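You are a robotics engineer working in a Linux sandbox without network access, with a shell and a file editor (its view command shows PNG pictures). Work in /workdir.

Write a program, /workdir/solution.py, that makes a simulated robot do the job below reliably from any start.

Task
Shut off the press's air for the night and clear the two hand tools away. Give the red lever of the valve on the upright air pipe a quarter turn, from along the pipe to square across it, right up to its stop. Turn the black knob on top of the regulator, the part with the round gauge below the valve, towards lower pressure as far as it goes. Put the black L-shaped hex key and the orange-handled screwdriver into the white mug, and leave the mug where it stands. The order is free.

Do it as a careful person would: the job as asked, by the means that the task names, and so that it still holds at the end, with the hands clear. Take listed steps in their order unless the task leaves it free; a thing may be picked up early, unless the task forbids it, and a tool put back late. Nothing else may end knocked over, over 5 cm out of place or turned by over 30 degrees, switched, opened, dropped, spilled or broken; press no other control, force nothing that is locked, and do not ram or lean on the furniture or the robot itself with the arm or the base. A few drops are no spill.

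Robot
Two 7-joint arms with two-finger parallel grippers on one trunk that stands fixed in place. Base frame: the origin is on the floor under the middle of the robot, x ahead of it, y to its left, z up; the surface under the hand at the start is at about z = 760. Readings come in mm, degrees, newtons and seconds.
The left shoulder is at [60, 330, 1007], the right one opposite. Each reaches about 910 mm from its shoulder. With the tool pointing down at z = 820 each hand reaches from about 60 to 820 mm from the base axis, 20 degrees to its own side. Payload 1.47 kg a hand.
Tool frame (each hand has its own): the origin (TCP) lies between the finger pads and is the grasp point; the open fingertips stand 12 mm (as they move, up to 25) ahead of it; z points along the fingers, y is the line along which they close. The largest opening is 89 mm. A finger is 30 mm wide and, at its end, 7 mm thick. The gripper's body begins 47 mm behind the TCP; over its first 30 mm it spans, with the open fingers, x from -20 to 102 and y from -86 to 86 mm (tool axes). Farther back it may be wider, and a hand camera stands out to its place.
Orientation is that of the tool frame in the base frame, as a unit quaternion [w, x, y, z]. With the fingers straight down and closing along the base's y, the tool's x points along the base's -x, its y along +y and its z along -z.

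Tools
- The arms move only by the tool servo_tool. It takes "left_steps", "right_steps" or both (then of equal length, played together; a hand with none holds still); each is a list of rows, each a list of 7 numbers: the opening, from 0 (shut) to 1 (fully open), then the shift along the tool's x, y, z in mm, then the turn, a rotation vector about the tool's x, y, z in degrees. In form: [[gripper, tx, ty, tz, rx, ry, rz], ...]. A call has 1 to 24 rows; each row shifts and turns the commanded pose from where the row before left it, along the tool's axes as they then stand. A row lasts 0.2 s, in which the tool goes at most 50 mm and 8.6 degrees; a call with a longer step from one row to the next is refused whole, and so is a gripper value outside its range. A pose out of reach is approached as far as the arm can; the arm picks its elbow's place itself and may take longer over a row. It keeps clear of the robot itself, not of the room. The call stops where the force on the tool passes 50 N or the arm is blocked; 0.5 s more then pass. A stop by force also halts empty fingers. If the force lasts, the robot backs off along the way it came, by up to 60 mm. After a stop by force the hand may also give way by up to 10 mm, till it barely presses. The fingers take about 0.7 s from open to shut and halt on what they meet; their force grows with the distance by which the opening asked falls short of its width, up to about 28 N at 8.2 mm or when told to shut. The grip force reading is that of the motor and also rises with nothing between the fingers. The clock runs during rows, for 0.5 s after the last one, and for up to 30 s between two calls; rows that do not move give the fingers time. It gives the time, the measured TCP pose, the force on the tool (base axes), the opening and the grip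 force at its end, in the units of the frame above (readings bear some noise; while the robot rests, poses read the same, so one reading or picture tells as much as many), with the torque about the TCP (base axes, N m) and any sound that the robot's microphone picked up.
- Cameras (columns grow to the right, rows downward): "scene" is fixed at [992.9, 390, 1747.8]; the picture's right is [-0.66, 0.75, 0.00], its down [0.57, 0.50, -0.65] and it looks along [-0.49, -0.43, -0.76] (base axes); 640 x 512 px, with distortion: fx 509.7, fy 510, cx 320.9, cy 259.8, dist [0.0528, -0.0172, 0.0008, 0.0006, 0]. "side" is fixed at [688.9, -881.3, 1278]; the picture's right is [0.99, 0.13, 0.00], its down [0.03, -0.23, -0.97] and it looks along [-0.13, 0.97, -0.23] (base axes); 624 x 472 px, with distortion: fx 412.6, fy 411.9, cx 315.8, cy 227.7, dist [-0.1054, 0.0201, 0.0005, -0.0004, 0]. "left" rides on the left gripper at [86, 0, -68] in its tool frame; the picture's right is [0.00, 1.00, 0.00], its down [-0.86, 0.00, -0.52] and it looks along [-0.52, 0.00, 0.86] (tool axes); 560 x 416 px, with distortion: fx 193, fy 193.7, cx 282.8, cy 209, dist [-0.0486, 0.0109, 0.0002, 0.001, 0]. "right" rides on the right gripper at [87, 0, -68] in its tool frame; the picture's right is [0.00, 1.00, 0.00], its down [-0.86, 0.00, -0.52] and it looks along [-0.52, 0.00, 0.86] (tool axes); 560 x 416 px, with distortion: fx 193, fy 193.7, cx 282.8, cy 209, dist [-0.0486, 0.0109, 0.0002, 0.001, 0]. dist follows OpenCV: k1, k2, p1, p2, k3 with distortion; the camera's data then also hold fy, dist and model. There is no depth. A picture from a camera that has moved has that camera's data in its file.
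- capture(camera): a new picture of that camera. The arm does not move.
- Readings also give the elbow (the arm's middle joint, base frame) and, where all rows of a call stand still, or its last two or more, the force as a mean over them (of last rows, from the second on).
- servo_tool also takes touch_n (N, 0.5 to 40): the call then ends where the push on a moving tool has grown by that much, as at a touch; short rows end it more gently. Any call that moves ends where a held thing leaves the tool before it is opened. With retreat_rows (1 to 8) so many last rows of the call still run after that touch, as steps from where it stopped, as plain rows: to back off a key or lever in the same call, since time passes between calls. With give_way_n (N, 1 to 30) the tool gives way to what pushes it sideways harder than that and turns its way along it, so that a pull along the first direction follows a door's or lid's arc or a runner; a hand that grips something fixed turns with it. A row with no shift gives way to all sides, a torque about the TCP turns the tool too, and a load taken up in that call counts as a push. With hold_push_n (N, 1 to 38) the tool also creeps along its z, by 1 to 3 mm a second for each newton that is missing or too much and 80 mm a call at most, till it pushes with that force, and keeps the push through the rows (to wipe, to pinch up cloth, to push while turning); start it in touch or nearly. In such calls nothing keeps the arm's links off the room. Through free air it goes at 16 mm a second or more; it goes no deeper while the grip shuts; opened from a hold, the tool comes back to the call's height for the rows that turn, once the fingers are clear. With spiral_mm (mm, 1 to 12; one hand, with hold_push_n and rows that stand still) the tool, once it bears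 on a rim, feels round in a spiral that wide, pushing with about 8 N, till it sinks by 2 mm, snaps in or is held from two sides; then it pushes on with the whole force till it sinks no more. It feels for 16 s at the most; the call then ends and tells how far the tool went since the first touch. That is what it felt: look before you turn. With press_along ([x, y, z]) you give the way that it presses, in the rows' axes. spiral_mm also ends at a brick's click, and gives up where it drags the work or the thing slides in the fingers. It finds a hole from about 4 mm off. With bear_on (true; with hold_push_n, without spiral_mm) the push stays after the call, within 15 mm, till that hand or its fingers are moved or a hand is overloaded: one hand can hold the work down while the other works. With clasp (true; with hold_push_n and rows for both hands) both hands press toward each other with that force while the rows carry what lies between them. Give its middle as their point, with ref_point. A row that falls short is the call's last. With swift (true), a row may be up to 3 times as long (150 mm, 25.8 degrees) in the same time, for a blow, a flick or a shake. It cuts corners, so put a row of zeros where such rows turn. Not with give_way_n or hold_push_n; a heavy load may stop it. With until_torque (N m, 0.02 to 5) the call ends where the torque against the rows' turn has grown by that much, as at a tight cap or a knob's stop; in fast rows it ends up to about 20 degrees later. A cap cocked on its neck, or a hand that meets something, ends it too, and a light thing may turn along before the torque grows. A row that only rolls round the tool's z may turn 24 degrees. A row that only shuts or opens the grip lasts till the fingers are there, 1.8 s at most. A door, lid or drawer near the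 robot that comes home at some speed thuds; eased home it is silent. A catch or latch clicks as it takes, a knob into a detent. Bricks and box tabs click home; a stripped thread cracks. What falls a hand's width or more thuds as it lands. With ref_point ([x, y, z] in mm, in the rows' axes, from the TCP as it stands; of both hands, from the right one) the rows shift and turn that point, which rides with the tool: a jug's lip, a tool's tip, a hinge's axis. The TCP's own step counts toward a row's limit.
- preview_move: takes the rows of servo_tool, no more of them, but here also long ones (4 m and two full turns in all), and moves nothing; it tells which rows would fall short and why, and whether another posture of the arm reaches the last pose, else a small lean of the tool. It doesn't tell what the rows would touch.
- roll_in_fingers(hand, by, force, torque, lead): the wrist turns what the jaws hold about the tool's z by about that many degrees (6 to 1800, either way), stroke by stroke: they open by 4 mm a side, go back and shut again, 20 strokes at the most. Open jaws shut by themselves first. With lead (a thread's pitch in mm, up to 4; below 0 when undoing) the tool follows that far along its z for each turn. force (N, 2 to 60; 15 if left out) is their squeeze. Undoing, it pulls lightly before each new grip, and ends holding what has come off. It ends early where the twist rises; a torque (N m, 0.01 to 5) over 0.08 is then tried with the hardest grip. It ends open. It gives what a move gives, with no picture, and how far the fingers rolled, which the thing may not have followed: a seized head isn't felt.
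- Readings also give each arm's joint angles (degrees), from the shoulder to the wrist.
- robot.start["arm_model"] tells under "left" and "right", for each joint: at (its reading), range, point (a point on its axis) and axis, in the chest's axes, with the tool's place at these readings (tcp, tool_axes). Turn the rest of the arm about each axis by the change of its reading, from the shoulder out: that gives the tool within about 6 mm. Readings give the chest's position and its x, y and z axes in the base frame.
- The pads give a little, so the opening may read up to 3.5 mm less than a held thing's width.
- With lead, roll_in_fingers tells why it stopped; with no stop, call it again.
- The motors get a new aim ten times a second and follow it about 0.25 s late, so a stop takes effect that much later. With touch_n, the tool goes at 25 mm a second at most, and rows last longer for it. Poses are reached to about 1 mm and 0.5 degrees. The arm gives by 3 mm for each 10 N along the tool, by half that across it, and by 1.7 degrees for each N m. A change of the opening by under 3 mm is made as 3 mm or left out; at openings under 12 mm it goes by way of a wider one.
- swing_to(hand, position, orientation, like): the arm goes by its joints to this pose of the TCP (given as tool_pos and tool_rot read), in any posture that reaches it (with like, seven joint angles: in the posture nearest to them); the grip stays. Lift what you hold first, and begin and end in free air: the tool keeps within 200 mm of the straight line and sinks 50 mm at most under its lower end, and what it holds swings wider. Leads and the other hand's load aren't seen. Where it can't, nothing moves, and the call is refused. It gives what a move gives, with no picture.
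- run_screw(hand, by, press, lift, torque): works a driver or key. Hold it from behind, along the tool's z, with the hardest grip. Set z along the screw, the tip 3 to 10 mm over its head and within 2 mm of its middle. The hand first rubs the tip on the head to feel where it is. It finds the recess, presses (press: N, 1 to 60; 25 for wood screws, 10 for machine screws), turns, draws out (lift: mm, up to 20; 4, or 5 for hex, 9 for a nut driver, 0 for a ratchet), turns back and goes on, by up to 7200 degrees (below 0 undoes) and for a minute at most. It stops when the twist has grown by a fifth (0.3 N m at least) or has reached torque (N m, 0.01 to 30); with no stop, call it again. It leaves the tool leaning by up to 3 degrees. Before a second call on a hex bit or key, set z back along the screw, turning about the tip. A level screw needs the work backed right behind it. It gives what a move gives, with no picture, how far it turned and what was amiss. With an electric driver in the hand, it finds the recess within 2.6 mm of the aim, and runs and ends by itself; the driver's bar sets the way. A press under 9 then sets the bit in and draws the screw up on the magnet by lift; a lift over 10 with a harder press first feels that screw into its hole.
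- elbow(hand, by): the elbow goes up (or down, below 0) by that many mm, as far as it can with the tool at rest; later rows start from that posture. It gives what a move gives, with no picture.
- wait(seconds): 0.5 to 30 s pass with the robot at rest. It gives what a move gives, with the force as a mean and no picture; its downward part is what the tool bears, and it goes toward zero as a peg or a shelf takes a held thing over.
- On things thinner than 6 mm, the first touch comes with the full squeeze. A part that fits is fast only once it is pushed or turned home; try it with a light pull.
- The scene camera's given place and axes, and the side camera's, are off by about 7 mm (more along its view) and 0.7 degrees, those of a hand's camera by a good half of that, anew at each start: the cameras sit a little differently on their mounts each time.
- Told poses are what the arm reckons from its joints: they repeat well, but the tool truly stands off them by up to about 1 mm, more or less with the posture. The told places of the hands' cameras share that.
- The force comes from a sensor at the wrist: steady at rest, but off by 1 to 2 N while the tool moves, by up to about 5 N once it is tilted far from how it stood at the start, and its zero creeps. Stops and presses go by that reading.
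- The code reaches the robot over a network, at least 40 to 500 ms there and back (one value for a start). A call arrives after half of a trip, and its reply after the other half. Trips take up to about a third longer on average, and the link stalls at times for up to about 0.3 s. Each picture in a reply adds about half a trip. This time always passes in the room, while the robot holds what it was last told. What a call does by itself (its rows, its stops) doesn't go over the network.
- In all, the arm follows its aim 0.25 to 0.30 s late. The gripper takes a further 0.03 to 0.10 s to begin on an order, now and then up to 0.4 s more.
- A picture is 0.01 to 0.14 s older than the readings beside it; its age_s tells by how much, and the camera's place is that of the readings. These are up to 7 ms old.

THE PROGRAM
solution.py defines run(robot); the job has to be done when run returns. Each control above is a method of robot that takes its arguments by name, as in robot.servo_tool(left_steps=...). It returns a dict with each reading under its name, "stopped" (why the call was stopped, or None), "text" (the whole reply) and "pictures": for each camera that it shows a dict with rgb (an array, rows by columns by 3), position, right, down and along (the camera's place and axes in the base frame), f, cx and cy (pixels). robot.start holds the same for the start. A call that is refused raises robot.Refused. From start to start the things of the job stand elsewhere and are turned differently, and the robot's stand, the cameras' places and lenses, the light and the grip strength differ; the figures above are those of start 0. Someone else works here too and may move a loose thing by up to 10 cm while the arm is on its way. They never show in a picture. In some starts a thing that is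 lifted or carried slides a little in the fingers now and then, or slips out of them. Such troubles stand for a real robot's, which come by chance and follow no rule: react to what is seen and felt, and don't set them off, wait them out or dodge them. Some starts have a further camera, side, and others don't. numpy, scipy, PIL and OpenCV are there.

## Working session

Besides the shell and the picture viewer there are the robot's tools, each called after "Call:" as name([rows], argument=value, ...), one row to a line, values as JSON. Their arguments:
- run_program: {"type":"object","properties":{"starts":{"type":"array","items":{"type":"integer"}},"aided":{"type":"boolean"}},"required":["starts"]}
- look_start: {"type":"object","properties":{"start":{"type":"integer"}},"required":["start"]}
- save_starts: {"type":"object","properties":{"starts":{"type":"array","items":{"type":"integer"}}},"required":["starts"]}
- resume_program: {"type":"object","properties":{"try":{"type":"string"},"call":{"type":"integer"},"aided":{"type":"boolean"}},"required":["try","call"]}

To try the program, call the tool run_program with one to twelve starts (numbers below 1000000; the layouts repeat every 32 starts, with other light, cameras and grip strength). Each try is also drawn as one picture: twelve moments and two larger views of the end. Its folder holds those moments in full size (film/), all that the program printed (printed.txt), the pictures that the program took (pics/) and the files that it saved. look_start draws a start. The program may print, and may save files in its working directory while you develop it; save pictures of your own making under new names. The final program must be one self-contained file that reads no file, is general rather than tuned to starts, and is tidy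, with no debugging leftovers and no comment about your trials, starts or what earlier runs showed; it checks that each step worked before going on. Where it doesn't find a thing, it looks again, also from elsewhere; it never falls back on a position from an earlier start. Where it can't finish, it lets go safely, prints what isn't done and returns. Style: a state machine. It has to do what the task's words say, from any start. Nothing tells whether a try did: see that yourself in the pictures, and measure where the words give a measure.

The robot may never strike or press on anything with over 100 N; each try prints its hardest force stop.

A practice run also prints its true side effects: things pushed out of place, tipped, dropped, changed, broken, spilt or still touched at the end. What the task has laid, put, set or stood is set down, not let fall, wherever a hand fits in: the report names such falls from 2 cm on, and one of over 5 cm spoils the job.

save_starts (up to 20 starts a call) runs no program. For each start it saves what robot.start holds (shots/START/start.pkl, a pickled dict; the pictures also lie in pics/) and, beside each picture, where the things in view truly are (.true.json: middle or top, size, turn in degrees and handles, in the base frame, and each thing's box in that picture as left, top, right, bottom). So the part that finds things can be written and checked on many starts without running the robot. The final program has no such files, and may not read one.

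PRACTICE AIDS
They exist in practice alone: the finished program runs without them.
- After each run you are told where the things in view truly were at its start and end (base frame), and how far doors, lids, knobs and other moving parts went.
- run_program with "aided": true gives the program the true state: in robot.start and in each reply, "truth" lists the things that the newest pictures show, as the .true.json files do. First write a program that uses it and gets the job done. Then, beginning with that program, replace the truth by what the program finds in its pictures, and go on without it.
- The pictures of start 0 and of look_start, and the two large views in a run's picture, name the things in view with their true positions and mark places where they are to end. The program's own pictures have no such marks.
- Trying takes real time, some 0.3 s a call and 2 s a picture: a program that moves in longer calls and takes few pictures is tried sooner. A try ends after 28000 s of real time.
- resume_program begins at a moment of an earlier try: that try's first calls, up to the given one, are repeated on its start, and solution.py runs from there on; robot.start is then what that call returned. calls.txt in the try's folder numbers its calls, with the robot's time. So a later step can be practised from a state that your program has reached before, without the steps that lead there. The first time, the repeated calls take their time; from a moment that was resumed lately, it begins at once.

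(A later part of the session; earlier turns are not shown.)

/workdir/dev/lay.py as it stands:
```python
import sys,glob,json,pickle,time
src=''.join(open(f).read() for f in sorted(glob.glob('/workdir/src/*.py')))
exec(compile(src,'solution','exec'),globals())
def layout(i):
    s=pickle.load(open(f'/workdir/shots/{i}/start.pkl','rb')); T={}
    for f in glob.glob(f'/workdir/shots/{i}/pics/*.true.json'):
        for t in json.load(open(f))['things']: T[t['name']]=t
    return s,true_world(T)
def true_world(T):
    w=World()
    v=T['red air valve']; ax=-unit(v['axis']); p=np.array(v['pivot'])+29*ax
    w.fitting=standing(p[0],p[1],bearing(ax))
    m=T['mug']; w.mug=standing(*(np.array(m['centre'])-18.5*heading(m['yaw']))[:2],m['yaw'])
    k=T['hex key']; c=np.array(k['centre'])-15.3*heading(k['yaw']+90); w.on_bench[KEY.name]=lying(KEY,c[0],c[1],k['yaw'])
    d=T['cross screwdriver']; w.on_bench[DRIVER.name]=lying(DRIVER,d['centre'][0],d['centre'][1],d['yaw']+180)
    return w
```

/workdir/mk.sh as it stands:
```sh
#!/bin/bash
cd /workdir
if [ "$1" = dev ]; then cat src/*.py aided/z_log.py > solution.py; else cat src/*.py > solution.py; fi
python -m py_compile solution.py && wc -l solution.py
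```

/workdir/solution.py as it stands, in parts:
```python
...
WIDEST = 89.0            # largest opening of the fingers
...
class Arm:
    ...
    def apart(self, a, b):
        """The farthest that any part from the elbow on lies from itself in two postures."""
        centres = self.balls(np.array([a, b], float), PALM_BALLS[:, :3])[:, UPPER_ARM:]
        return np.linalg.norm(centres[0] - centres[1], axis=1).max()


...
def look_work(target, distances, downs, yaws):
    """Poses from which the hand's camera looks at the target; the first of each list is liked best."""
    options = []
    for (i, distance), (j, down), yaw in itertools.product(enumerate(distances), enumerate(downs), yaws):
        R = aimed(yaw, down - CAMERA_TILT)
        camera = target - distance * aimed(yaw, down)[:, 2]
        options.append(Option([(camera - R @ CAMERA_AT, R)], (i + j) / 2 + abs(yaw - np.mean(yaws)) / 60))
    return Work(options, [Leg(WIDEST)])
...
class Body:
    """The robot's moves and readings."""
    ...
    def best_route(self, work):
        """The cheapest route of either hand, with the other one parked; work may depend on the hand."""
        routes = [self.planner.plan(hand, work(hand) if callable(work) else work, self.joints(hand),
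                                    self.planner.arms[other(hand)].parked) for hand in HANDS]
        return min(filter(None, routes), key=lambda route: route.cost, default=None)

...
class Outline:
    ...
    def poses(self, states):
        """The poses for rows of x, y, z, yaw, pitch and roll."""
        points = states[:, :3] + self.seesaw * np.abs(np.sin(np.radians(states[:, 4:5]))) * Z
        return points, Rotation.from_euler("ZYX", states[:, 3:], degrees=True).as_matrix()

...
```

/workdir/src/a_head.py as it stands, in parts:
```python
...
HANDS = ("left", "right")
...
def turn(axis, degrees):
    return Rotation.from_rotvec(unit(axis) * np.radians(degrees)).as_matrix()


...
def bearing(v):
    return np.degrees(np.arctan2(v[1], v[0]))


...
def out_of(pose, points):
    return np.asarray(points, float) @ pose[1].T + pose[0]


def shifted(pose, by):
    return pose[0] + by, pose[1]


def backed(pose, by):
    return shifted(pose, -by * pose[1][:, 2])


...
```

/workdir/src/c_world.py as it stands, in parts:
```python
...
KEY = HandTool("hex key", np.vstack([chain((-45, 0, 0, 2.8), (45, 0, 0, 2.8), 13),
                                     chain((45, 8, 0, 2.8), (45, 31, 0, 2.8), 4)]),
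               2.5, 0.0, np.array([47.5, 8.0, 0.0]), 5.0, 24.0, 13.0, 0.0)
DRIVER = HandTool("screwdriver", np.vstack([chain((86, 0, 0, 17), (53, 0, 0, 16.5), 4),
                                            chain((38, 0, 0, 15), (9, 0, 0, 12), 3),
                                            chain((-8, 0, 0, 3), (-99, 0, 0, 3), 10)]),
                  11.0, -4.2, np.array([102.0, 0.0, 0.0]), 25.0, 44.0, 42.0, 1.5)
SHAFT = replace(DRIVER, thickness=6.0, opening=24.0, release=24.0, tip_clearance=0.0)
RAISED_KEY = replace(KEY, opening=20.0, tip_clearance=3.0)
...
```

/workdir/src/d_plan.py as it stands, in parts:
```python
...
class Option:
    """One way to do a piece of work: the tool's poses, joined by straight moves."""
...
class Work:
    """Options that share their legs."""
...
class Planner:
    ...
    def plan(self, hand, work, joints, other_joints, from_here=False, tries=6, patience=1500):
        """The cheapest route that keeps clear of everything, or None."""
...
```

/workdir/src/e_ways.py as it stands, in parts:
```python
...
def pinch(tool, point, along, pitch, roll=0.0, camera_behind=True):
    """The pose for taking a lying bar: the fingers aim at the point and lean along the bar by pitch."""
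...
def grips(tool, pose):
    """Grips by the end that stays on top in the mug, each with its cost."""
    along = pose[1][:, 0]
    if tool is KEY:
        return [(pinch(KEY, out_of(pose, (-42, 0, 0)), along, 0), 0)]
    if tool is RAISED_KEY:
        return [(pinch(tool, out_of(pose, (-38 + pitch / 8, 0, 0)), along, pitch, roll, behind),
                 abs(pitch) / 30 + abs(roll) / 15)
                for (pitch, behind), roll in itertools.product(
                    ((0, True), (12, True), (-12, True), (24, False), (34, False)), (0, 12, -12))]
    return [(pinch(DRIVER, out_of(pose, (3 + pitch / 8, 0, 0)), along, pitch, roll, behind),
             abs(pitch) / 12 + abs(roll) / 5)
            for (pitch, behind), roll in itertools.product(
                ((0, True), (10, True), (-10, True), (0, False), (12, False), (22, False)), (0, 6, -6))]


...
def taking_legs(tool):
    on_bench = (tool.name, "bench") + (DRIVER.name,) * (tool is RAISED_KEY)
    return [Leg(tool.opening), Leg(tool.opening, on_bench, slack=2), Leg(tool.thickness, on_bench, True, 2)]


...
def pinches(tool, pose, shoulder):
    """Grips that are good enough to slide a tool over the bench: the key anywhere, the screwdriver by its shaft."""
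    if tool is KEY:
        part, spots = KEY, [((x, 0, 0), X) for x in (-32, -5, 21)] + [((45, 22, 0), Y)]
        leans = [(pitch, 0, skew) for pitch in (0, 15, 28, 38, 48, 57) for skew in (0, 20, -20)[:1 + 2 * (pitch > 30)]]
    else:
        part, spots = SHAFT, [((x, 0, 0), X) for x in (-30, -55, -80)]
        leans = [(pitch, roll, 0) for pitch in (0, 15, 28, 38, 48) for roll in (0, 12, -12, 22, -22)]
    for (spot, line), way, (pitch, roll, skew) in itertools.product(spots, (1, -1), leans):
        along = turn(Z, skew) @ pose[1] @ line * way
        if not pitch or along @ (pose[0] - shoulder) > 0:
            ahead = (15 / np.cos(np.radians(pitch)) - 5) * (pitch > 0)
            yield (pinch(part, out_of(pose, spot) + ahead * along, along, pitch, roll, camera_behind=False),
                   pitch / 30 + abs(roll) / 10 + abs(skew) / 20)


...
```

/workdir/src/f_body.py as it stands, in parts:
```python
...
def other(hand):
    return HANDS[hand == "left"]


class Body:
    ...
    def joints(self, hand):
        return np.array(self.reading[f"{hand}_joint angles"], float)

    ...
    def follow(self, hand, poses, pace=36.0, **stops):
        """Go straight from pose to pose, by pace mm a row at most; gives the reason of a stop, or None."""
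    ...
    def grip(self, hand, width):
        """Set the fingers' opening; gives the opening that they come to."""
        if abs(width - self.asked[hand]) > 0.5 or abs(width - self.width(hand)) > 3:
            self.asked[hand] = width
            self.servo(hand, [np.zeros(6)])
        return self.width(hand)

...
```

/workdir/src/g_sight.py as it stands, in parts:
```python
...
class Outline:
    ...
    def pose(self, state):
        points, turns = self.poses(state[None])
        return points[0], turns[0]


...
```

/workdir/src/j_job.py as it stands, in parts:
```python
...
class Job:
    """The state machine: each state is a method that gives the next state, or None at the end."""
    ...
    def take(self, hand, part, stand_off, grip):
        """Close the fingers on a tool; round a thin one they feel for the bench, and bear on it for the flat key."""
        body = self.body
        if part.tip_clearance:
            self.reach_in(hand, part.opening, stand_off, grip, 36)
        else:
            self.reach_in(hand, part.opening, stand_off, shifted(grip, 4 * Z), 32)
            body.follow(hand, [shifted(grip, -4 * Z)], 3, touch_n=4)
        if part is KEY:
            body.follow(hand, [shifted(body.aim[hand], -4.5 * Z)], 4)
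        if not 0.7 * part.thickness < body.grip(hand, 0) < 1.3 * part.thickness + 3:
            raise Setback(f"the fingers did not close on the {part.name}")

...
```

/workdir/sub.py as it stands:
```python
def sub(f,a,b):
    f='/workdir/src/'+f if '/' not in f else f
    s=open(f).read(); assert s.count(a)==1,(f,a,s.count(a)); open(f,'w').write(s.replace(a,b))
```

```bash
cd /workdir && export OMP_NUM_THREADS=1 && cat > dev/pf.py <<'E'
from lay import *
# which shaft pinches can be reached in the layouts where the screwdriver lies far out?
def table(i,move=(0,0),dyaw=0):
    s,w0=layout(i)
    class R: start=s
    job=Job(R); w=job.world; w.fitting,w.mug,w.lever=w0.fitting,w0.mug,90; w.on_bench.update(w0.on_bench)
    p,Rm=w.on_bench[DRIVER.name]; pose=w.on_bench[DRIVER.name]=(p+(*move,0),turn(Z,dyaw)@Rm)
    print('layout',i,pose[0].round(),round(bearing(pose[1][:,0])))
    for hand in HANDS:
        sh=job.planner.arms[hand].shoulder
        for x,roll,skew in itertools.product((-30,-55,-80),(0,12,22),(0,20,35)):
            ok=[]
            for pitch in (0,15,28,38,48,57):
                opts=[]
                for way,r,k in itertools.product((1,-1),{roll,-roll},{skew,-skew}):
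                    along=turn(Z,k)@pose[1][:,0]*way
                    if pitch and along@(pose[0]-sh)<0: continue
                    ahead=(15/np.cos(np.radians(pitch))-5)*(pitch>0)
                    g=pinch(SHAFT,out_of(pose,(x,0,0))+ahead*along,along,pitch,r,camera_behind=False)
                    opts.append(Option([backed(g,70),g]))
                if opts and job.planner.plan(hand,Work(opts,taking_legs(SHAFT)[:2],hardest=1),job.body.joints(hand),job.planner.arms[other(hand)].parked): ok.append(pitch)
            if ok: print('  ',hand,'x',x,'roll',roll,'skew',skew,ok)
table(11); table(11,(2,1),-23)
E
cd dev && time python pf.py
```

```text
layout 11 [806.  12. 771.] -75
   left x -30 roll 0 skew 20 [48, 57]
   left x -30 roll 0 skew 35 [38, 48, 57]
   left x -30 roll 12 skew 20 [28, 38, 48, 57]
   left x -30 roll 12 skew 35 [28, 38, 48, 57]
   left x -30 roll 22 skew 0 [15, 28, 57]
   left x -30 roll 22 skew 20 [15, 28, 38, 48, 57]
   left x -30 roll 22 skew 35 [15, 28, 38, 48, 57]
   left x -55 roll 0 skew 20 [48, 57]
   left x -55 roll 0 skew 35 [38, 48, 57]
   left x -55 roll 12 skew 0 [57]
   left x -55 roll 12 skew 20 [15, 38, 48, 57]
   left x -55 roll 12 skew 35 [15, 28, 38, 48, 57]
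   left x -55 roll 22 skew 0 [0, 15, 48, 57]
   left x -55 roll 22 skew 20 [0, 15, 28, 38, 48, 57]
   left x -55 roll 22 skew 35 [0, 15, 28, 38, 48, 57]
   left x -80 roll 0 skew 20 [48, 57]
   left x -80 roll 0 skew 35 [38, 48, 57]
   left x -80 roll 12 skew 0 [48, 57]
   left x -80 roll 12 skew 20 [0, 28, 38, 48, 57]
   left x -80 roll 12 skew 35 [28, 38, 48, 57]
   left x -80 roll 22 skew 0 [0, 15, 28, 38, 48, 57]
   left x -80 roll 22 skew 20 [0, 15, 28, 38, 48, 57]
   left x -80 roll 22 skew 35 [0, 15, 28, 38, 48, 57]
   right x -30 roll 22 skew 35 [15, 28, 38, 48, 57]
   right x -55 roll 22 skew 20 [15, 28]
   right x -55 roll 22 skew 35 [28, 38, 48, 57]
   right x -80 roll 12 skew 35 [38, 48]
   right x -80 roll 22 skew 20 [28, 38, 48]
   right x -80 roll 22 skew 35 [28, 38, 48, 57]
layout 11 [808.  13. 771.] -98
   left x -30 roll 12 skew 35 [57]
   left x -30 roll 22 skew 35 [28, 38, 48, 57]
   left x -55 roll 12 skew 35 [57]
   left x -55 roll 22 skew 35 [15, 48, 57]
   left x -80 roll 22 skew 35 [48, 57]
   right x -30 roll 22 skew 35 [38, 48, 57]
   right x -55 roll 22 skew 35 [48, 57]
   right x -80 roll 22 skew 35 [48, 57]
real	0m7.209s
user	0m6.591s
sys	0m0.137s
```

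```bash
cd /workdir && export OMP_NUM_THREADS=1 && python - <<'E'
from sub import sub
sub('e_ways.py','''    if tool is KEY:
        part, spots = KEY, [((x, 0, 0), X) for x in (-32, -5, 21)] + [((45, 22, 0), Y)]
        leans = [(pitch, 0, skew) for pitch in (0, 15, 28, 38, 48, 57) for skew in (0, 20, -20)[:1 + 2 * (pitch > 30)]]
    else:
        part, spots = SHAFT, [((x, 0, 0), X) for x in (-30, -55, -80)]
        leans = [(pitch, roll, 0) for pitch in (0, 15, 28, 38, 48) for roll in (0, 12, -12, 22, -22)]
    for (spot, line), way, (pitch, roll, skew) in itertools.product(spots, (1, -1), leans):
''','''    if tool is KEY:
        part, spots = KEY, [((x, 0, 0), X) for x in (-32, -5, 21)] + [((45, 22, 0), Y)]
        twists = ((0, 0), (0, 20))
    else:
        part, spots = SHAFT, [((x, 0, 0), X) for x in (-30, -55, -75)]
        twists = ((0, 0), (12, 0), (22, 0), (0, 20), (12, 20), (12, 35), (22, 35))
    leans = {(pitch, side * roll, side * skew) for pitch, (roll, skew), side
             in itertools.product((0, 15, 28, 38, 48, 57), twists, (1, -1)) if pitch > 30 or not skew}
    for (spot, line), way, (pitch, roll, skew) in itertools.product(spots, (1, -1), sorted(leans)):
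''')
sub('e_ways.py',"pitch / 30 + abs(roll) / 10 + abs(skew) / 20)","pitch / 30 + (roll / 12) ** 2 + (skew / 20) ** 2)")
sub('c_world.py',"SHAFT = replace(DRIVER, thickness=6.0, opening=24.0, release=24.0, tip_clearance=0.0)","SHAFT = replace(DRIVER, thickness=6.0, opening=26.0, release=26.0, tip_clearance=0.0)")
sub('j_job.py','''        """Close the fingers on a tool; round a thin one they feel for the bench, and bear on it for the flat key."""
''','''        """Close the fingers on a tool; round a thin one they first feel for the bench.

        They bear on it to get low enough round the flat key, and by as much as the lower one rises in closing.
        """
''')
sub('j_job.py','''        if part is KEY:
            body.follow(hand, [shifted(body.aim[hand], -4.5 * Z)], 4)
''','''            press = 4.5 if part is KEY else part.opening / 2 * abs(grip[1][2, 1])
            body.follow(hand, [shifted(body.aim[hand], -press * Z)], 4)
''')
E
./mk.sh dev; head -30 runs/025_start203/printed.txt | cut -c1-200; head -14 runs/025_start203/calls.txt | cut -c1-250; cd dev; (timeout 550 python sim.py fixed 0 16 > /tmp/a.txt & timeout 550 python sim.py fixed 16 32 > /tmp/b.txt; wait); cat /tmp/a.txt /tmp/b.txt
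```

```text
1880 solution.py
        true hex key [689.0, -53.0, 762.0] -167.0 0
        true mug [271.0, 169.0, 807.0] -135.0 0
        true cross screwdriver [806.0, 12.0, 775.0] 105.0 0
#0 t=0 cpu=0 LOCATE 
     REFUSED swing_to it found no way there; nothing moved
   picture 01 right
   camera_offset [[2.19, -4.02, -5.26]]
   find_fitting [[853.58, 249.1, 0.0, 1.05, 0.0, 0.0], 0.8700000047683716]
Setback in 'locate': the left arm found no way to swing.
#29 t=58 cpu=1 RECOVER 
#29 t=58 cpu=1 SURVEY 
   picture 02 right
   camera_offset [[2.1, -4.13, -5.27]]
   fitting [860.5 247.    0.1  -0. ] err [10.5 -3.   0.1  0. ]
   find mug 0.75 [285. 180.   0.]
   noted mug [ 285.2  180.4 -135.    -0. ] err [ 1.1 -1.6  0.   0. ]
   picture 03 right
   camera_offset [[2.08, -4.21, -5.25]]
   find mug 0.88 [286. 180.   0.]
   noted mug [ 286.2  179.9 -135.    -0. ] err [ 2.1 -2.2  0.   0. ]
   orange_in_mug [0.0]
   streak_in_mug [138, 0.09000000357627869]
   find screwdriver 0.26 [706. -40. 201.]
   find screwdriver 0.22 [645.  41.  99.]
   picture 04 right
   camera_offset [[2.11, -4.3, -5.2]]
   fitting [860.7 247.    0.1  -0. ] err [10.7 -3.   0.1  0. ]
   find screwdriver 0.63 [810.   8. 285.]
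   picture 05 right
   fitting [850.6 249.4   0.5  -0. ] err [ 0.6 -0.6  0.5  0. ]
1 1.5 s swing_to
2 3.0 s swing_to
3 4.5 s swing_to
4 6.0 s swing_to
5 7.7 s swing_to
6 9.4 s swing_to
7 11.3 s swing_to
8 14.3 s servo_tool
9 14.4 s capture
10 16.7 s swing_to
11 19.1 s swing_to
12 20.9 s swing_to
13 23.4 s swing_to
14 25.0 s swing_to
  0 pipe [850.  50.] mug [491.  46.] k(712,143) d(581,-139): prop-l stow-r stow-r n=3 21s 
  1 pipe [850.  50.] mug [395. -95.] k(567,129) d(676,-200): fs-r(568,-177) prop-r stow-r stow-r n=4 16s 
  2 pipe [900. 200.] mug [344. 158.] k(793,77) d(669,43): fh-l(703,233) prop-l stow-r stow-l n=4 23s 
  3 pipe [850.  50.] mug [435. -10.] k(651,25) d(436,-329): prop-r stow-r stow-r n=3 8s 
  4 pipe [850.  50.] mug [326. -52.] k(528,-242) d(365,-251): prop-r stow-l stow-l n=3 19s 
  5 pipe [850.  50.] mug [ 368. -257.] k(642,-209) d(543,-183): prop-r stow-r stow-r n=3 11s 
  6 pipe [ 900. -100.] mug [425. -40.] k(689,-49) d(607,-231): prop-r stow-r stow-r n=3 8s 
  7 pipe [850.  50.] mug [358.  87.] k(623,144) d(554,-146): prop-l stow-r stow-l n=3 13s 
  8 pipe [900. 200.] mug [334. 223.] k(584,150) d(480,-130): prop-l stow-r stow-l n=3 26s 
  9 pipe [850.  50.] mug [ 303. -122.] k(493,-290) d(405,-403): prop-r stow-l stow-r n=3 7s 
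 10 pipe [778. 495.] mug [320. 165.] k(661,155) d(470,186): prop-l stow-l stow-l n=3 16s 
 11 pipe [850. 250.] mug [284. 182.] k(686,-38) d(806,12): fs-l(596,165) prop-l stow-r stow-l n=4 15s 
 12 pipe [850. 250.] mug [301. 286.] k(750,51) d(449,-124): fh-l(496,105) prop-r stow-r stow-l n=4 21s 
 13 pipe [850.  50.] mug [ 321. -166.] k(667,-14) d(499,-1): prop-r stow-r stow-l n=3 12s 
 14 pipe [850.  50.] mug [459.  83.] k(620,-136) d(275,-130): prop-r stow-l stow-l n=3 12s 
 15 pipe [850. 100.] mug [248.  44.] k(766,58) d(478,-95): fh-l(512,112) prop-l stow-l stow-r n=4 16s 
 16 pipe [850. 250.] mug [321. 294.] k(687,-65) d(496,209): fs-l(530,104) fh-r(598,-1) fs-l(441,40) prop-l stow-l stow-l n=6 37s 
 17 pipe [900. 300.] mug [449. 242.] k(891,148) d(629,216): fh-l(715,110) prop-l stow-l stow-l n=4 9s 
 18 pipe [900. 100.] mug [308.  59.] k(776,-180) d(421,-137): fh-r(521,-126) prop-r stow-r stow-l n=4 18s 
 19 pipe [850.  50.] mug [338. -30.] k(532,96) d(348,-307): prop-l stow-l stow-l n=3 11s 
 20 pipe [850. 250.] mug [413.  74.] k(355,229) d(471,-99): fs-l(527,72) prop-r stow-l stow-r n=4 19s 
 21 pipe [850.  50.] mug [ 359. -103.] k(778,21) d(531,-249): fh-r(568,-132) prop-l stow-r stow-r n=4 11s 
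 22 pipe [850.  50.] mug [ 426. -153.] k(488,59) d(721,-166): fs-r(632,-231) prop-r stow-r stow-r n=4 32s 
 23 pipe [850.  50.] mug [397.  20.] k(647,168) d(748,-88): prop-l stow-r fs-r(572,-125) stow-l n=4 23s 
 24 pipe [850. 100.] mug [365. 131.] k(548,120) d(698,129): prop-l stow-l stow-l n=3 4s 
 25 pipe [900.   0.] mug [332. -65.] k(635,-75) d(816,-189): fs-r(562,-243) prop-r stow-r stow-r n=4 10s 
 26 pipe [900. 200.] mug [408. 107.] k(618,-16) d(799,7): fs-l(589,160) prop-l stow-l stow-l n=4 14s 
 27 pipe [850.   0.] mug [379.  92.] k(408,-95) d(330,-255): prop-l stow-r stow-l n=3 13s 
 28 pipe [900. 200.] mug [452.  -5.] k(794,77) d(567,-54): fh-l(583,229) prop-l stow-r stow-r n=4 14s 
 29 pipe [850.  50.] mug [284. 100.] k(490,-29) d(389,-191): prop-r stow-r stow-l n=3 24s 
 30 pipe [850. 150.] mug [ 317. -134.] k(788,47) d(478,-9): fh-l(534,101) prop-l stow-l stow-l n=4 16s 
 31 pipe [850.  50.] mug [ 430. -269.] k(589,-309) d(723,-198): prop-r stow-r stow-r n=3 7s 
```

```bash
cd /workdir && sed -n 9,32p runs/025_start203/calls.txt; grep -l "no way to swing" runs/02*/printed.txt; cat > aided/z_dbg.py <<'E'


_hop = Body.hop
def hop(self, hand, q):
    r = _hop(self, hand, q)
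    print('   hop', hand, q.round(), '->', self.joints(hand).round(), r, round(self.planner.arms[hand].apart(self.joints(hand), q)))
    return r
Body.hop = hop
_begin = Body.begin
def begin(self, route, width):
    print('  begin', route.hand, route.joints[0].round(), route.option.poses[0][0].round())
    return _begin(self, route, width)
Body.begin = begin
Job.survey = lambda self: None
E
cat src/*.py aided/z_log.py aided/z_dbg.py > solution.py
```

```text
9 14.4 s capture
10 16.7 s swing_to
11 19.1 s swing_to
12 20.9 s swing_to
13 23.4 s swing_to
14 25.0 s swing_to
15 26.7 s swing_to
16 28.4 s swing_to
17 32.5 s swing_to
18 34.2 s swing_to
19 35.9 s swing_to
20 37.7 s swing_to
21 41.1 s swing_to
22 42.8 s swing_to
23 44.6 s swing_to
24 46.2 s swing_to
25 49.6 s swing_to
26 51.3 s swing_to
27 53.0 s swing_to
28 54.6 s swing_to
29 58.0 s swing_to
30 59.6 s swing_to
31 61.2 s swing_to
32 62.6 s swing_to
runs/022_start102/printed.txt
runs/022_start103/printed.txt
runs/022_start104/printed.txt
runs/022_start105/printed.txt
runs/022_start107/printed.txt
runs/022_start108/printed.txt
runs/022_start109/printed.txt
runs/022_start110/printed.txt
runs/022_start111/printed.txt
runs/025_start203/printed.txt
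```

Call:
run_program(starts=[203,107], aided=true)

```text
start 203: the program ran to its end; ended at 40 s after 23 calls; force stops 0; side effects: none; picture: runs/026_start203/film.png
truly, at the start (base frame, mm): red air valve middle [821.0, 250.0, 1179.0], turned to 0.0 degrees (shut 90.0, open 0.0); pressure knob middle [850.0, 155.0, 971.0], turned to 200.0 degrees (shut 0.0, open 320.0); hex key middle [689.0, -53.0, 762.0], turned -167.0 degrees; mug middle [271.0, 169.0, 807.0], turned -135.0 degrees; cross screwdriver middle [806.0, 12.0, 775.0], turned 105.0 degrees
truly, at the end (base frame, mm): red air valve middle [821.0, 250.0, 1179.0], turned to 0.0 degrees (shut 90.0, open 0.0); pressure knob middle [850.0, 155.0, 971.0], turned to 200.0 degrees (shut 0.0, open 320.0); hex key middle [689.0, -53.0, 762.0], turned -167.0 degrees; mug middle [271.0, 169.0, 807.0], turned -135.0 degrees; cross screwdriver middle [806.0, 12.0, 775.0], turned 105.0 degrees
truly, parts that move: red air valve turns from 90 (shut) to 0 (open) degrees: 0 at the start, 0 to 0 on the way, 0 at the end; pressure knob turns from 0 (shut) to 320 (open) degrees: 200 at the start, 200 to 200 on the way, 200 at the end

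start 107: the program ran to its end; ended at 48 s after 23 calls; force stops 0; side effects: none; picture: runs/026_start107/film.png
truly, at the start (base frame, mm): red air valve middle [821.0, 250.0, 1179.0], turned to 0.0 degrees (shut 90.0, open 0.0); pressure knob middle [850.0, 155.0, 971.0], turned to 200.0 degrees (shut 0.0, open 320.0); hex key middle [689.0, -53.0, 762.0], turned -167.0 degrees; mug middle [271.0, 169.0, 807.0], turned -135.0 degrees; cross screwdriver middle [806.0, 12.0, 775.0], turned 105.0 degrees
truly, at the end (base frame, mm): red air valve middle [821.0, 250.0, 1179.0], turned to 0.0 degrees (shut 90.0, open 0.0); pressure knob middle [850.0, 155.0, 971.0], turned to 200.0 degrees (shut 0.0, open 320.0); hex key middle [689.0, -53.0, 762.0], turned -167.0 degrees; mug middle [271.0, 169.0, 807.0], turned -135.0 degrees; cross screwdriver middle [806.0, 12.0, 775.0], turned 105.0 degrees
truly, parts that move: red air valve turns from 90 (shut) to 0 (open) degrees: 0 at the start, 0 to 0 on the way, 0 at the end; pressure knob turns from 0 (shut) to 320 (open) degrees: 200 at the start, 200 to 200 on the way, 200 at the end
```

```bash
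cd /workdir && ./mk.sh dev; cat runs/026_start203/printed.txt | cut -c1-200 | head -50; cat runs/026_start107/printed.txt | cut -c1-200 | head -50; python -c "
import pickle; s=pickle.load(open('shots/11/start.pkl','rb')); print(s['arm_model']['left']['range'])"
```

```text
1880 solution.py
        true hex key [689.0, -53.0, 762.0] -167.0 0
        true mug [271.0, 169.0, 807.0] -135.0 0
        true cross screwdriver [806.0, 12.0, 775.0] 105.0 0
#0 t=0 cpu=0 LOCATE 
  begin right [ 87.  34. -20. 114.  73. -73. -29.] [ 459.   77. 1078.]
   hop left [  30.  -24.   -6.   80.   -3.  124. -104.] -> [  30.  -24.   -6.   80.   -3.  123. -104.] True 2
   hop left [  8. -24.  -4.  80.  -2. 123. -69.] -> [  9. -24.  -4.  79.  -2. 123. -69.] True 2
   hop left [-13. -25.  -2.  80.  -1. 122. -35.] -> [-14. -24.  -2.  80.  -1. 123. -35.] True 2
   hop left [-35. -25.   0.  80.   0. 122.   0.] -> [-34. -25.  -1.  80.  -0. 122.   1.] True 3
   hop right [  49.    8.    2.   72.   18.   74. -107.] -> [  48.    8.    4.   72.   18.   74. -107.] True 2
   hop right [ 62.  16.  -5.  86.  37.  25. -81.] -> [ 59.  16.  -2.  86.  35.  24. -80.] True 4
   hop right [ 74.  25. -13. 100.  55. -24. -55.] -> [ 75.  25. -13. 100.  55. -24. -55.] True 1
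     REFUSED swing_to it found no way there; nothing moved
   hop right [ 87.  34. -20. 114.  73. -73. -29.] -> [ 81.  33. -13. 113.  71. -76. -30.] True 17
   picture 01 right
   camera_offset [[2.2, -4.04, -5.23]]
   find_fitting [[853.93, 249.01, 0.0, 0.74, 0.0, 0.0], 0.8700000047683716]
  begin left [ 39.  18. -17. 134.  26. -64.  -7.] [ 645.  201. 1085.]
   hop right [ 52.  18. -10. 105.  53. -27. -22.] -> [ 52.  19. -10. 105.  54. -27. -23.] True 3
   hop right [ 23.   4.  -6.  97.  36.  23. -15.] -> [ 32.   4. -16.  97.  37.  23. -16.] True 3
   hop right [ -6. -11.  -3.  88.  18.  72.  -7.] -> [ -5. -11.  -4.  88.  18.  72.  -7.] True 1
   hop right [-35. -25.   0.  80.   0. 122.   0.] -> [-33. -25.  -1.  80.  -0. 122.   1.] True 3
   hop left [-15. -14.  -5.  93.   6.  76.  -1.] -> [-15. -14.  -5.  93.   6.  76.  -1.] True 2
   hop left [  3.  -3.  -9. 107.  13.  29.  -3.] -> [ -8.  -3.   2. 107.  13.  30.  -3.] True 3
   hop left [ 21.   8. -13. 121.  20. -17.  -5.] -> [ 23.   8. -16. 121.  16. -17.  -2.] True 6
   hop left [ 39.  18. -17. 134.  26. -64.  -7.] -> [-94. -82.  80. 138. -12. -52.  90.] False 318
   hop left [-77. -57.  69. 128.  10. -47.  69.] -> [-76. -55.  70. 128.  12. -47.  66.] True 9
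   hop left [-61. -31.  59. 118.  33. -41.  47.] -> [-59. -30.  59. 118.  33. -42.  45.] True 8
   hop left [-11.  -6.  21. 126.  29. -52.  20.] -> [-10.  -6.  21. 126.  30. -53.  19.] True 2
   hop left [ 39.  18. -17. 134.  26. -64.  -7.] -> [ 37.  19. -15. 134.  27. -64.  -8.] True 3
   picture 02 left
   camera_offset [[-4.69, -0.85, 11.05]]
   find_fitting [[852.17, 250.51, 0.0, -0.88, 0.0, 0.0], 0.8600000143051147]
   fitting [853.7 250.4  -1.8  -0. ] err [ 3.7  0.4 -1.8  0. ]
#22 t=39 cpu=1 <LAMBDA> 
                                                                                                                                                                                                        
        true hex key [689.0, -53.0, 762.0] -167.0 0
        true mug [271.0, 169.0, 807.0] -135.0 0
        true cross screwdriver [806.0, 12.0, 775.0] 105.0 0
#0 t=0 cpu=0 LOCATE 
  begin right [ 87.  34. -20. 114.  73. -73. -29.] [ 459.   77. 1078.]
   hop left [  34.  -27.   -8.   81.   -5.  125. -102.] -> [  34.  -27.   -8.   81.   -4.  125. -102.] True 2
   hop left [ 11. -26.  -5.  81.  -3. 124. -68.] -> [ 11. -26.  -6.  81.  -3. 124. -68.] True 2
   hop left [-12. -26.  -3.  80.  -2. 123. -34.] -> [-11. -25.  -4.  80.  -2. 123. -33.] True 4
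   hop left [-35. -25.   0.  80.   0. 122.   0.] -> [-34. -25.  -1.  80.  -0. 122.   1.] True 3
   hop right [  53.    7.   -2.   73.   18.   74. -108.] -> [  43.    6.    9.   74.   17.   73. -107.] True 5
   hop right [ 64.  16.  -8.  87.  37.  25. -81.] -> [ 65.  16.  -9.  87.  37.  25. -82.] True 1
   hop right [ 76.  25. -14. 100.  55. -24. -55.] -> [ 76.  25. -15. 100.  54. -24. -54.] True 2
     REFUSED swing_to it found no way there; nothing moved
   hop right [ 87.  34. -20. 114.  73. -73. -29.] -> [ 82.  33. -14. 113.  72. -76. -30.] True 14
   picture 01 right
   camera_offset [[-4.93, -0.11, 4.24]]
   find_fitting [[850.08, 252.08, 0.0, 0.56, 0.0, 0.0], 0.8299999833106995]
  begin left [ 38.  17. -16. 136.  25. -64.  -7.] [ 641.  205. 1085.]
   hop right [ 53.  18. -10. 105.  54. -26. -22.] -> [ 53.  18. -11. 105.  53. -26. -22.] True 2
   hop right [ 24.   4.  -7.  97.  36.  23. -15.] -> [ 24.   4.  -8.  97.  37.  23. -16.] True 1
   hop right [ -6. -11.  -4.  88.  18.  73.  -7.] -> [ -3. -10.  -6.  88.  18.  73.  -7.] True 3
   hop right [-35. -25.   0.  80.   0. 122.   0.] -> [-33. -26.  -1.  81.  -0. 122.   0.] True 4
   hop left [-16. -14.  -5.  94.   6.  76.  -1.] -> [-16. -14.  -4.  94.   6.  76.  -1.] True 2
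   hop left [  2.  -4.  -8. 108.  12.  29.  -3.] -> [ -2.  -4.  -5. 108.  13.  29.  -4.] True 2
   hop left [ 20.   7. -12. 122.  19. -18.  -5.] -> [ 20.   7. -12. 122.  20. -18.  -6.] True 3
   hop left [ 38.  17. -16. 136.  25. -64.  -7.] -> [-94. -82.  80. 139. -12. -54.  89.] False 319
   hop left [-78. -57.  69. 129.  10. -48.  68.] -> [-77. -54.  70. 129.  12. -48.  64.] True 11
   hop left [-61. -31.  59. 119.  32. -42.  47.] -> [-60. -30.  59. 119.  33. -42.  44.] True 7
   hop left [-12.  -7.  21. 128.  29. -53.  20.] -> [-11.  -7.  21. 127.  30. -53.  19.] True 2
   hop left [ 38.  17. -16. 136.  25. -64.  -7.] -> [ 37.  17. -15. 136.  26. -64.  -7.] True 2
   picture 02 left
   camera_offset [[0.69, 4.57, -2.57]]
   find_fitting [[850.85, 249.43, 0.0, -0.14, 0.0, 0.0], 0.8600000143051147]
   fitting [851.1 249.4  -0.3  -0. ] err [ 1.1 -0.6 -0.3  0. ]
#22 t=47 cpu=1 <LAMBDA> 
                                                                                                                                                                                                        
[[-175.0, 175.0], [-116.0, 118.0], [-175.0, 175.0], [-3.0, 181.0], [-175.0, 175.0], [-95.0, 178.0], [-175.0, 175.0]]
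```

```bash
cd /workdir && cat > aided/z_hops.py <<'E'


import pickle
def run(robot):
    job = Job(robot); body = job.body; log = []
    _hop = Body.hop
    class R:
        Refused = robot.Refused
        def __getattr__(self, name):
            def call(**k):
                if name != 'swing_to': return getattr(robot, name)(**k)
                h = k['hand']; a = body.joints(h)
                try: r = robot.swing_to(**k)
                except robot.Refused as e:
                    log.append((h, a, np.array(k['like']), None, str(e))); raise
                log.append((h, a, np.array(k['like']), np.array(r[h + '_joint angles']), r['text'][:300])); return r
            return call
    body.robot = R()
    rng = np.random.default_rng(int(abs(robot.start['left_tool_pos'][0]) * 10))
    for n in range(45):
        x, y = rng.uniform(780, 950), rng.uniform(-200, 450)
        kind = n % 3
        if kind == 0: work = look_work(np.array((x, y, 930.)), (520, 580, 640), (26, 34), bearing((x, y / 2)) + np.arange(-20, 21, 10))
        elif kind == 1: work = look_work(np.array((x - 60, y, 1020.)), (300, 260, 340), (22, 30), np.arange(-20, 21, 10))
        else: work = look_work(np.array((x - 400, y, 760.)), (370, 330, 410), (90, 80, 68), np.arange(-30, 31, 15))
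        job.planner.whim = 1.0
        route = body.best_route(work)
        try:
            if route: body.begin(route, WIDEST)
        except Setback as s: print(n, s)
    pickle.dump((log, {k: v for k, v in robot.start.items() if k != 'pictures'}), open('hops.pkl', 'wb'))
    print(len(log))
E
cat src/*.py aided/z_hops.py > solution.py
```

```text
(no output)
```

Call:
run_program(starts=[203,107,8,17], aided=true)

```text
start 203: the program ran to its end; ended at 309 s after 191 calls; force stops 0; side effects: none; picture: runs/027_start203/film.png
truly, at the start (base frame, mm): red air valve middle [821.0, 250.0, 1179.0], turned to 0.0 degrees (shut 90.0, open 0.0); pressure knob middle [850.0, 155.0, 971.0], turned to 200.0 degrees (shut 0.0, open 320.0); hex key middle [689.0, -53.0, 762.0], turned -167.0 degrees; mug middle [271.0, 169.0, 807.0], turned -135.0 degrees; cross screwdriver middle [806.0, 12.0, 775.0], turned 105.0 degrees
truly, at the end (base frame, mm): red air valve middle [821.0, 250.0, 1179.0], turned to 0.0 degrees (shut 90.0, open 0.0); pressure knob middle [850.0, 155.0, 971.0], turned to 200.0 degrees (shut 0.0, open 320.0); hex key middle [689.0, -53.0, 762.0], turned -167.0 degrees; mug middle [271.0, 169.0, 807.0], turned -135.0 degrees; cross screwdriver middle [806.0, 12.0, 775.0], turned 105.0 degrees
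truly, parts that move: red air valve turns from 90 (shut) to 0 (open) degrees: 0 at the start, 0 to 0 on the way, 0 at the end; pressure knob turns from 0 (shut) to 320 (open) degrees: 200 at the start, 200 to 200 on the way, 200 at the end
190

start 107: the program ran to its end; ended at 468 s after 225 calls; force stops 0; side effects: none; picture: runs/027_start107/film.png
truly, at the start (base frame, mm): red air valve middle [821.0, 250.0, 1179.0], turned to 0.0 degrees (shut 90.0, open 0.0); pressure knob middle [850.0, 155.0, 971.0], turned to 200.0 degrees (shut 0.0, open 320.0); hex key middle [689.0, -53.0, 762.0], turned -167.0 degrees; mug middle [271.0, 169.0, 807.0], turned -135.0 degrees; cross screwdriver middle [806.0, 12.0, 775.0], turned 105.0 degrees
truly, at the end (base frame, mm): red air valve middle [821.0, 250.0, 1179.0], turned to 0.0 degrees (shut 90.0, open 0.0); pressure knob middle [850.0, 155.0, 971.0], turned to 200.0 degrees (shut 0.0, open 320.0); hex key middle [689.0, -53.0, 762.0], turned -167.0 degrees; mug middle [271.0, 169.0, 807.0], turned -135.0 degrees; cross screwdriver middle [806.0, 12.0, 775.0], turned 105.0 degrees
truly, parts that move: red air valve turns from 90 (shut) to 0 (open) degrees: 0 at the start, 0 to 0 on the way, 0 at the end; pressure knob turns from 0 (shut) to 320 (open) degrees: 200 at the start, 200 to 200 on the way, 200 at the end; spring coil slides from 0 (shut) to -55 (open) mm: -0 at the start, -0 to -0 on the way, 0 at the end; front press jaw slides from 0 (shut) to 10 (open) mm: 0 at the start, 0 to 0 on the way, 0 at the end; rear press jaw slides from 0 (shut) to 10 (open) mm: 0 at the start, 0 to 0 on the way, 0 at the end
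224

start 8: the program ran to its end; ended at 462 s after 208 calls; force stops 0; side effects: none; picture: runs/027_start8/film.png
truly, at the start (base frame, mm): red air valve middle [871.0, 200.0, 1179.0], turned to 0.0 degrees (shut 90.0, open 0.0); pressure knob middle [900.0, 105.0, 971.0], turned to 200.0 degrees (shut 0.0, open 320.0); hex key middle [599.0, 146.0, 762.0], turned -106.0 degrees; mug middle [336.0, 241.0, 807.0], turned 85.0 degrees; cross screwdriver middle [480.0, -130.0, 775.0], turned 41.0 degrees
truly, at the end (base frame, mm): red air valve middle [871.0, 200.0, 1179.0], turned to 0.0 degrees (shut 90.0, open 0.0); pressure knob middle [900.0, 105.0, 971.0], turned to 200.0 degrees (shut 0.0, open 320.0); hex key middle [599.0, 146.0, 762.0], turned -106.0 degrees; mug middle [336.0, 241.0, 807.0], turned 85.0 degrees; cross screwdriver middle [480.0, -130.0, 775.0], turned 41.0 degrees
truly, parts that move: red air valve turns from 90 (shut) to 0 (open) degrees: 0 at the start, 0 to 0 on the way, 0 at the end; pressure knob turns from 0 (shut) to 320 (open) degrees: 200 at the start, 200 to 200 on the way, 200 at the end
207

start 17: the program ran to its end; ended at 301 s after 180 calls; force stops 0; side effects: none; picture: runs/027_start17/film.png
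truly, at the start (base frame, mm): red air valve middle [871.0, 300.0, 1179.0], turned to 0.0 degrees (shut 90.0, open 0.0); pressure knob middle [900.0, 205.0, 971.0], turned to 200.0 degrees (shut 0.0, open 320.0); hex key middle [901.0, 136.0, 762.0], turned -141.0 degrees; mug middle [467.0, 247.0, 807.0], turned 17.0 degrees; cross screwdriver middle [629.0, 216.0, 775.0], turned -53.0 degrees
truly, at the end (base frame, mm): red air valve middle [871.0, 300.0, 1179.0], turned to 0.0 degrees (shut 90.0, open 0.0); pressure knob middle [900.0, 205.0, 971.0], turned to 200.0 degrees (shut 0.0, open 320.0); hex key middle [901.0, 136.0, 762.0], turned -141.0 degrees; mug middle [467.0, 247.0, 807.0], turned 17.0 degrees; cross screwdriver middle [629.0, 216.0, 775.0], turned -53.0 degrees
truly, parts that move: red air valve turns from 90 (shut) to 0 (open) degrees: 0 at the start, 0 to 0 on the way, 0 at the end; pressure knob turns from 0 (shut) to 320 (open) degrees: 200 at the start, 200 to 200 on the way, 200 at the end
180
```

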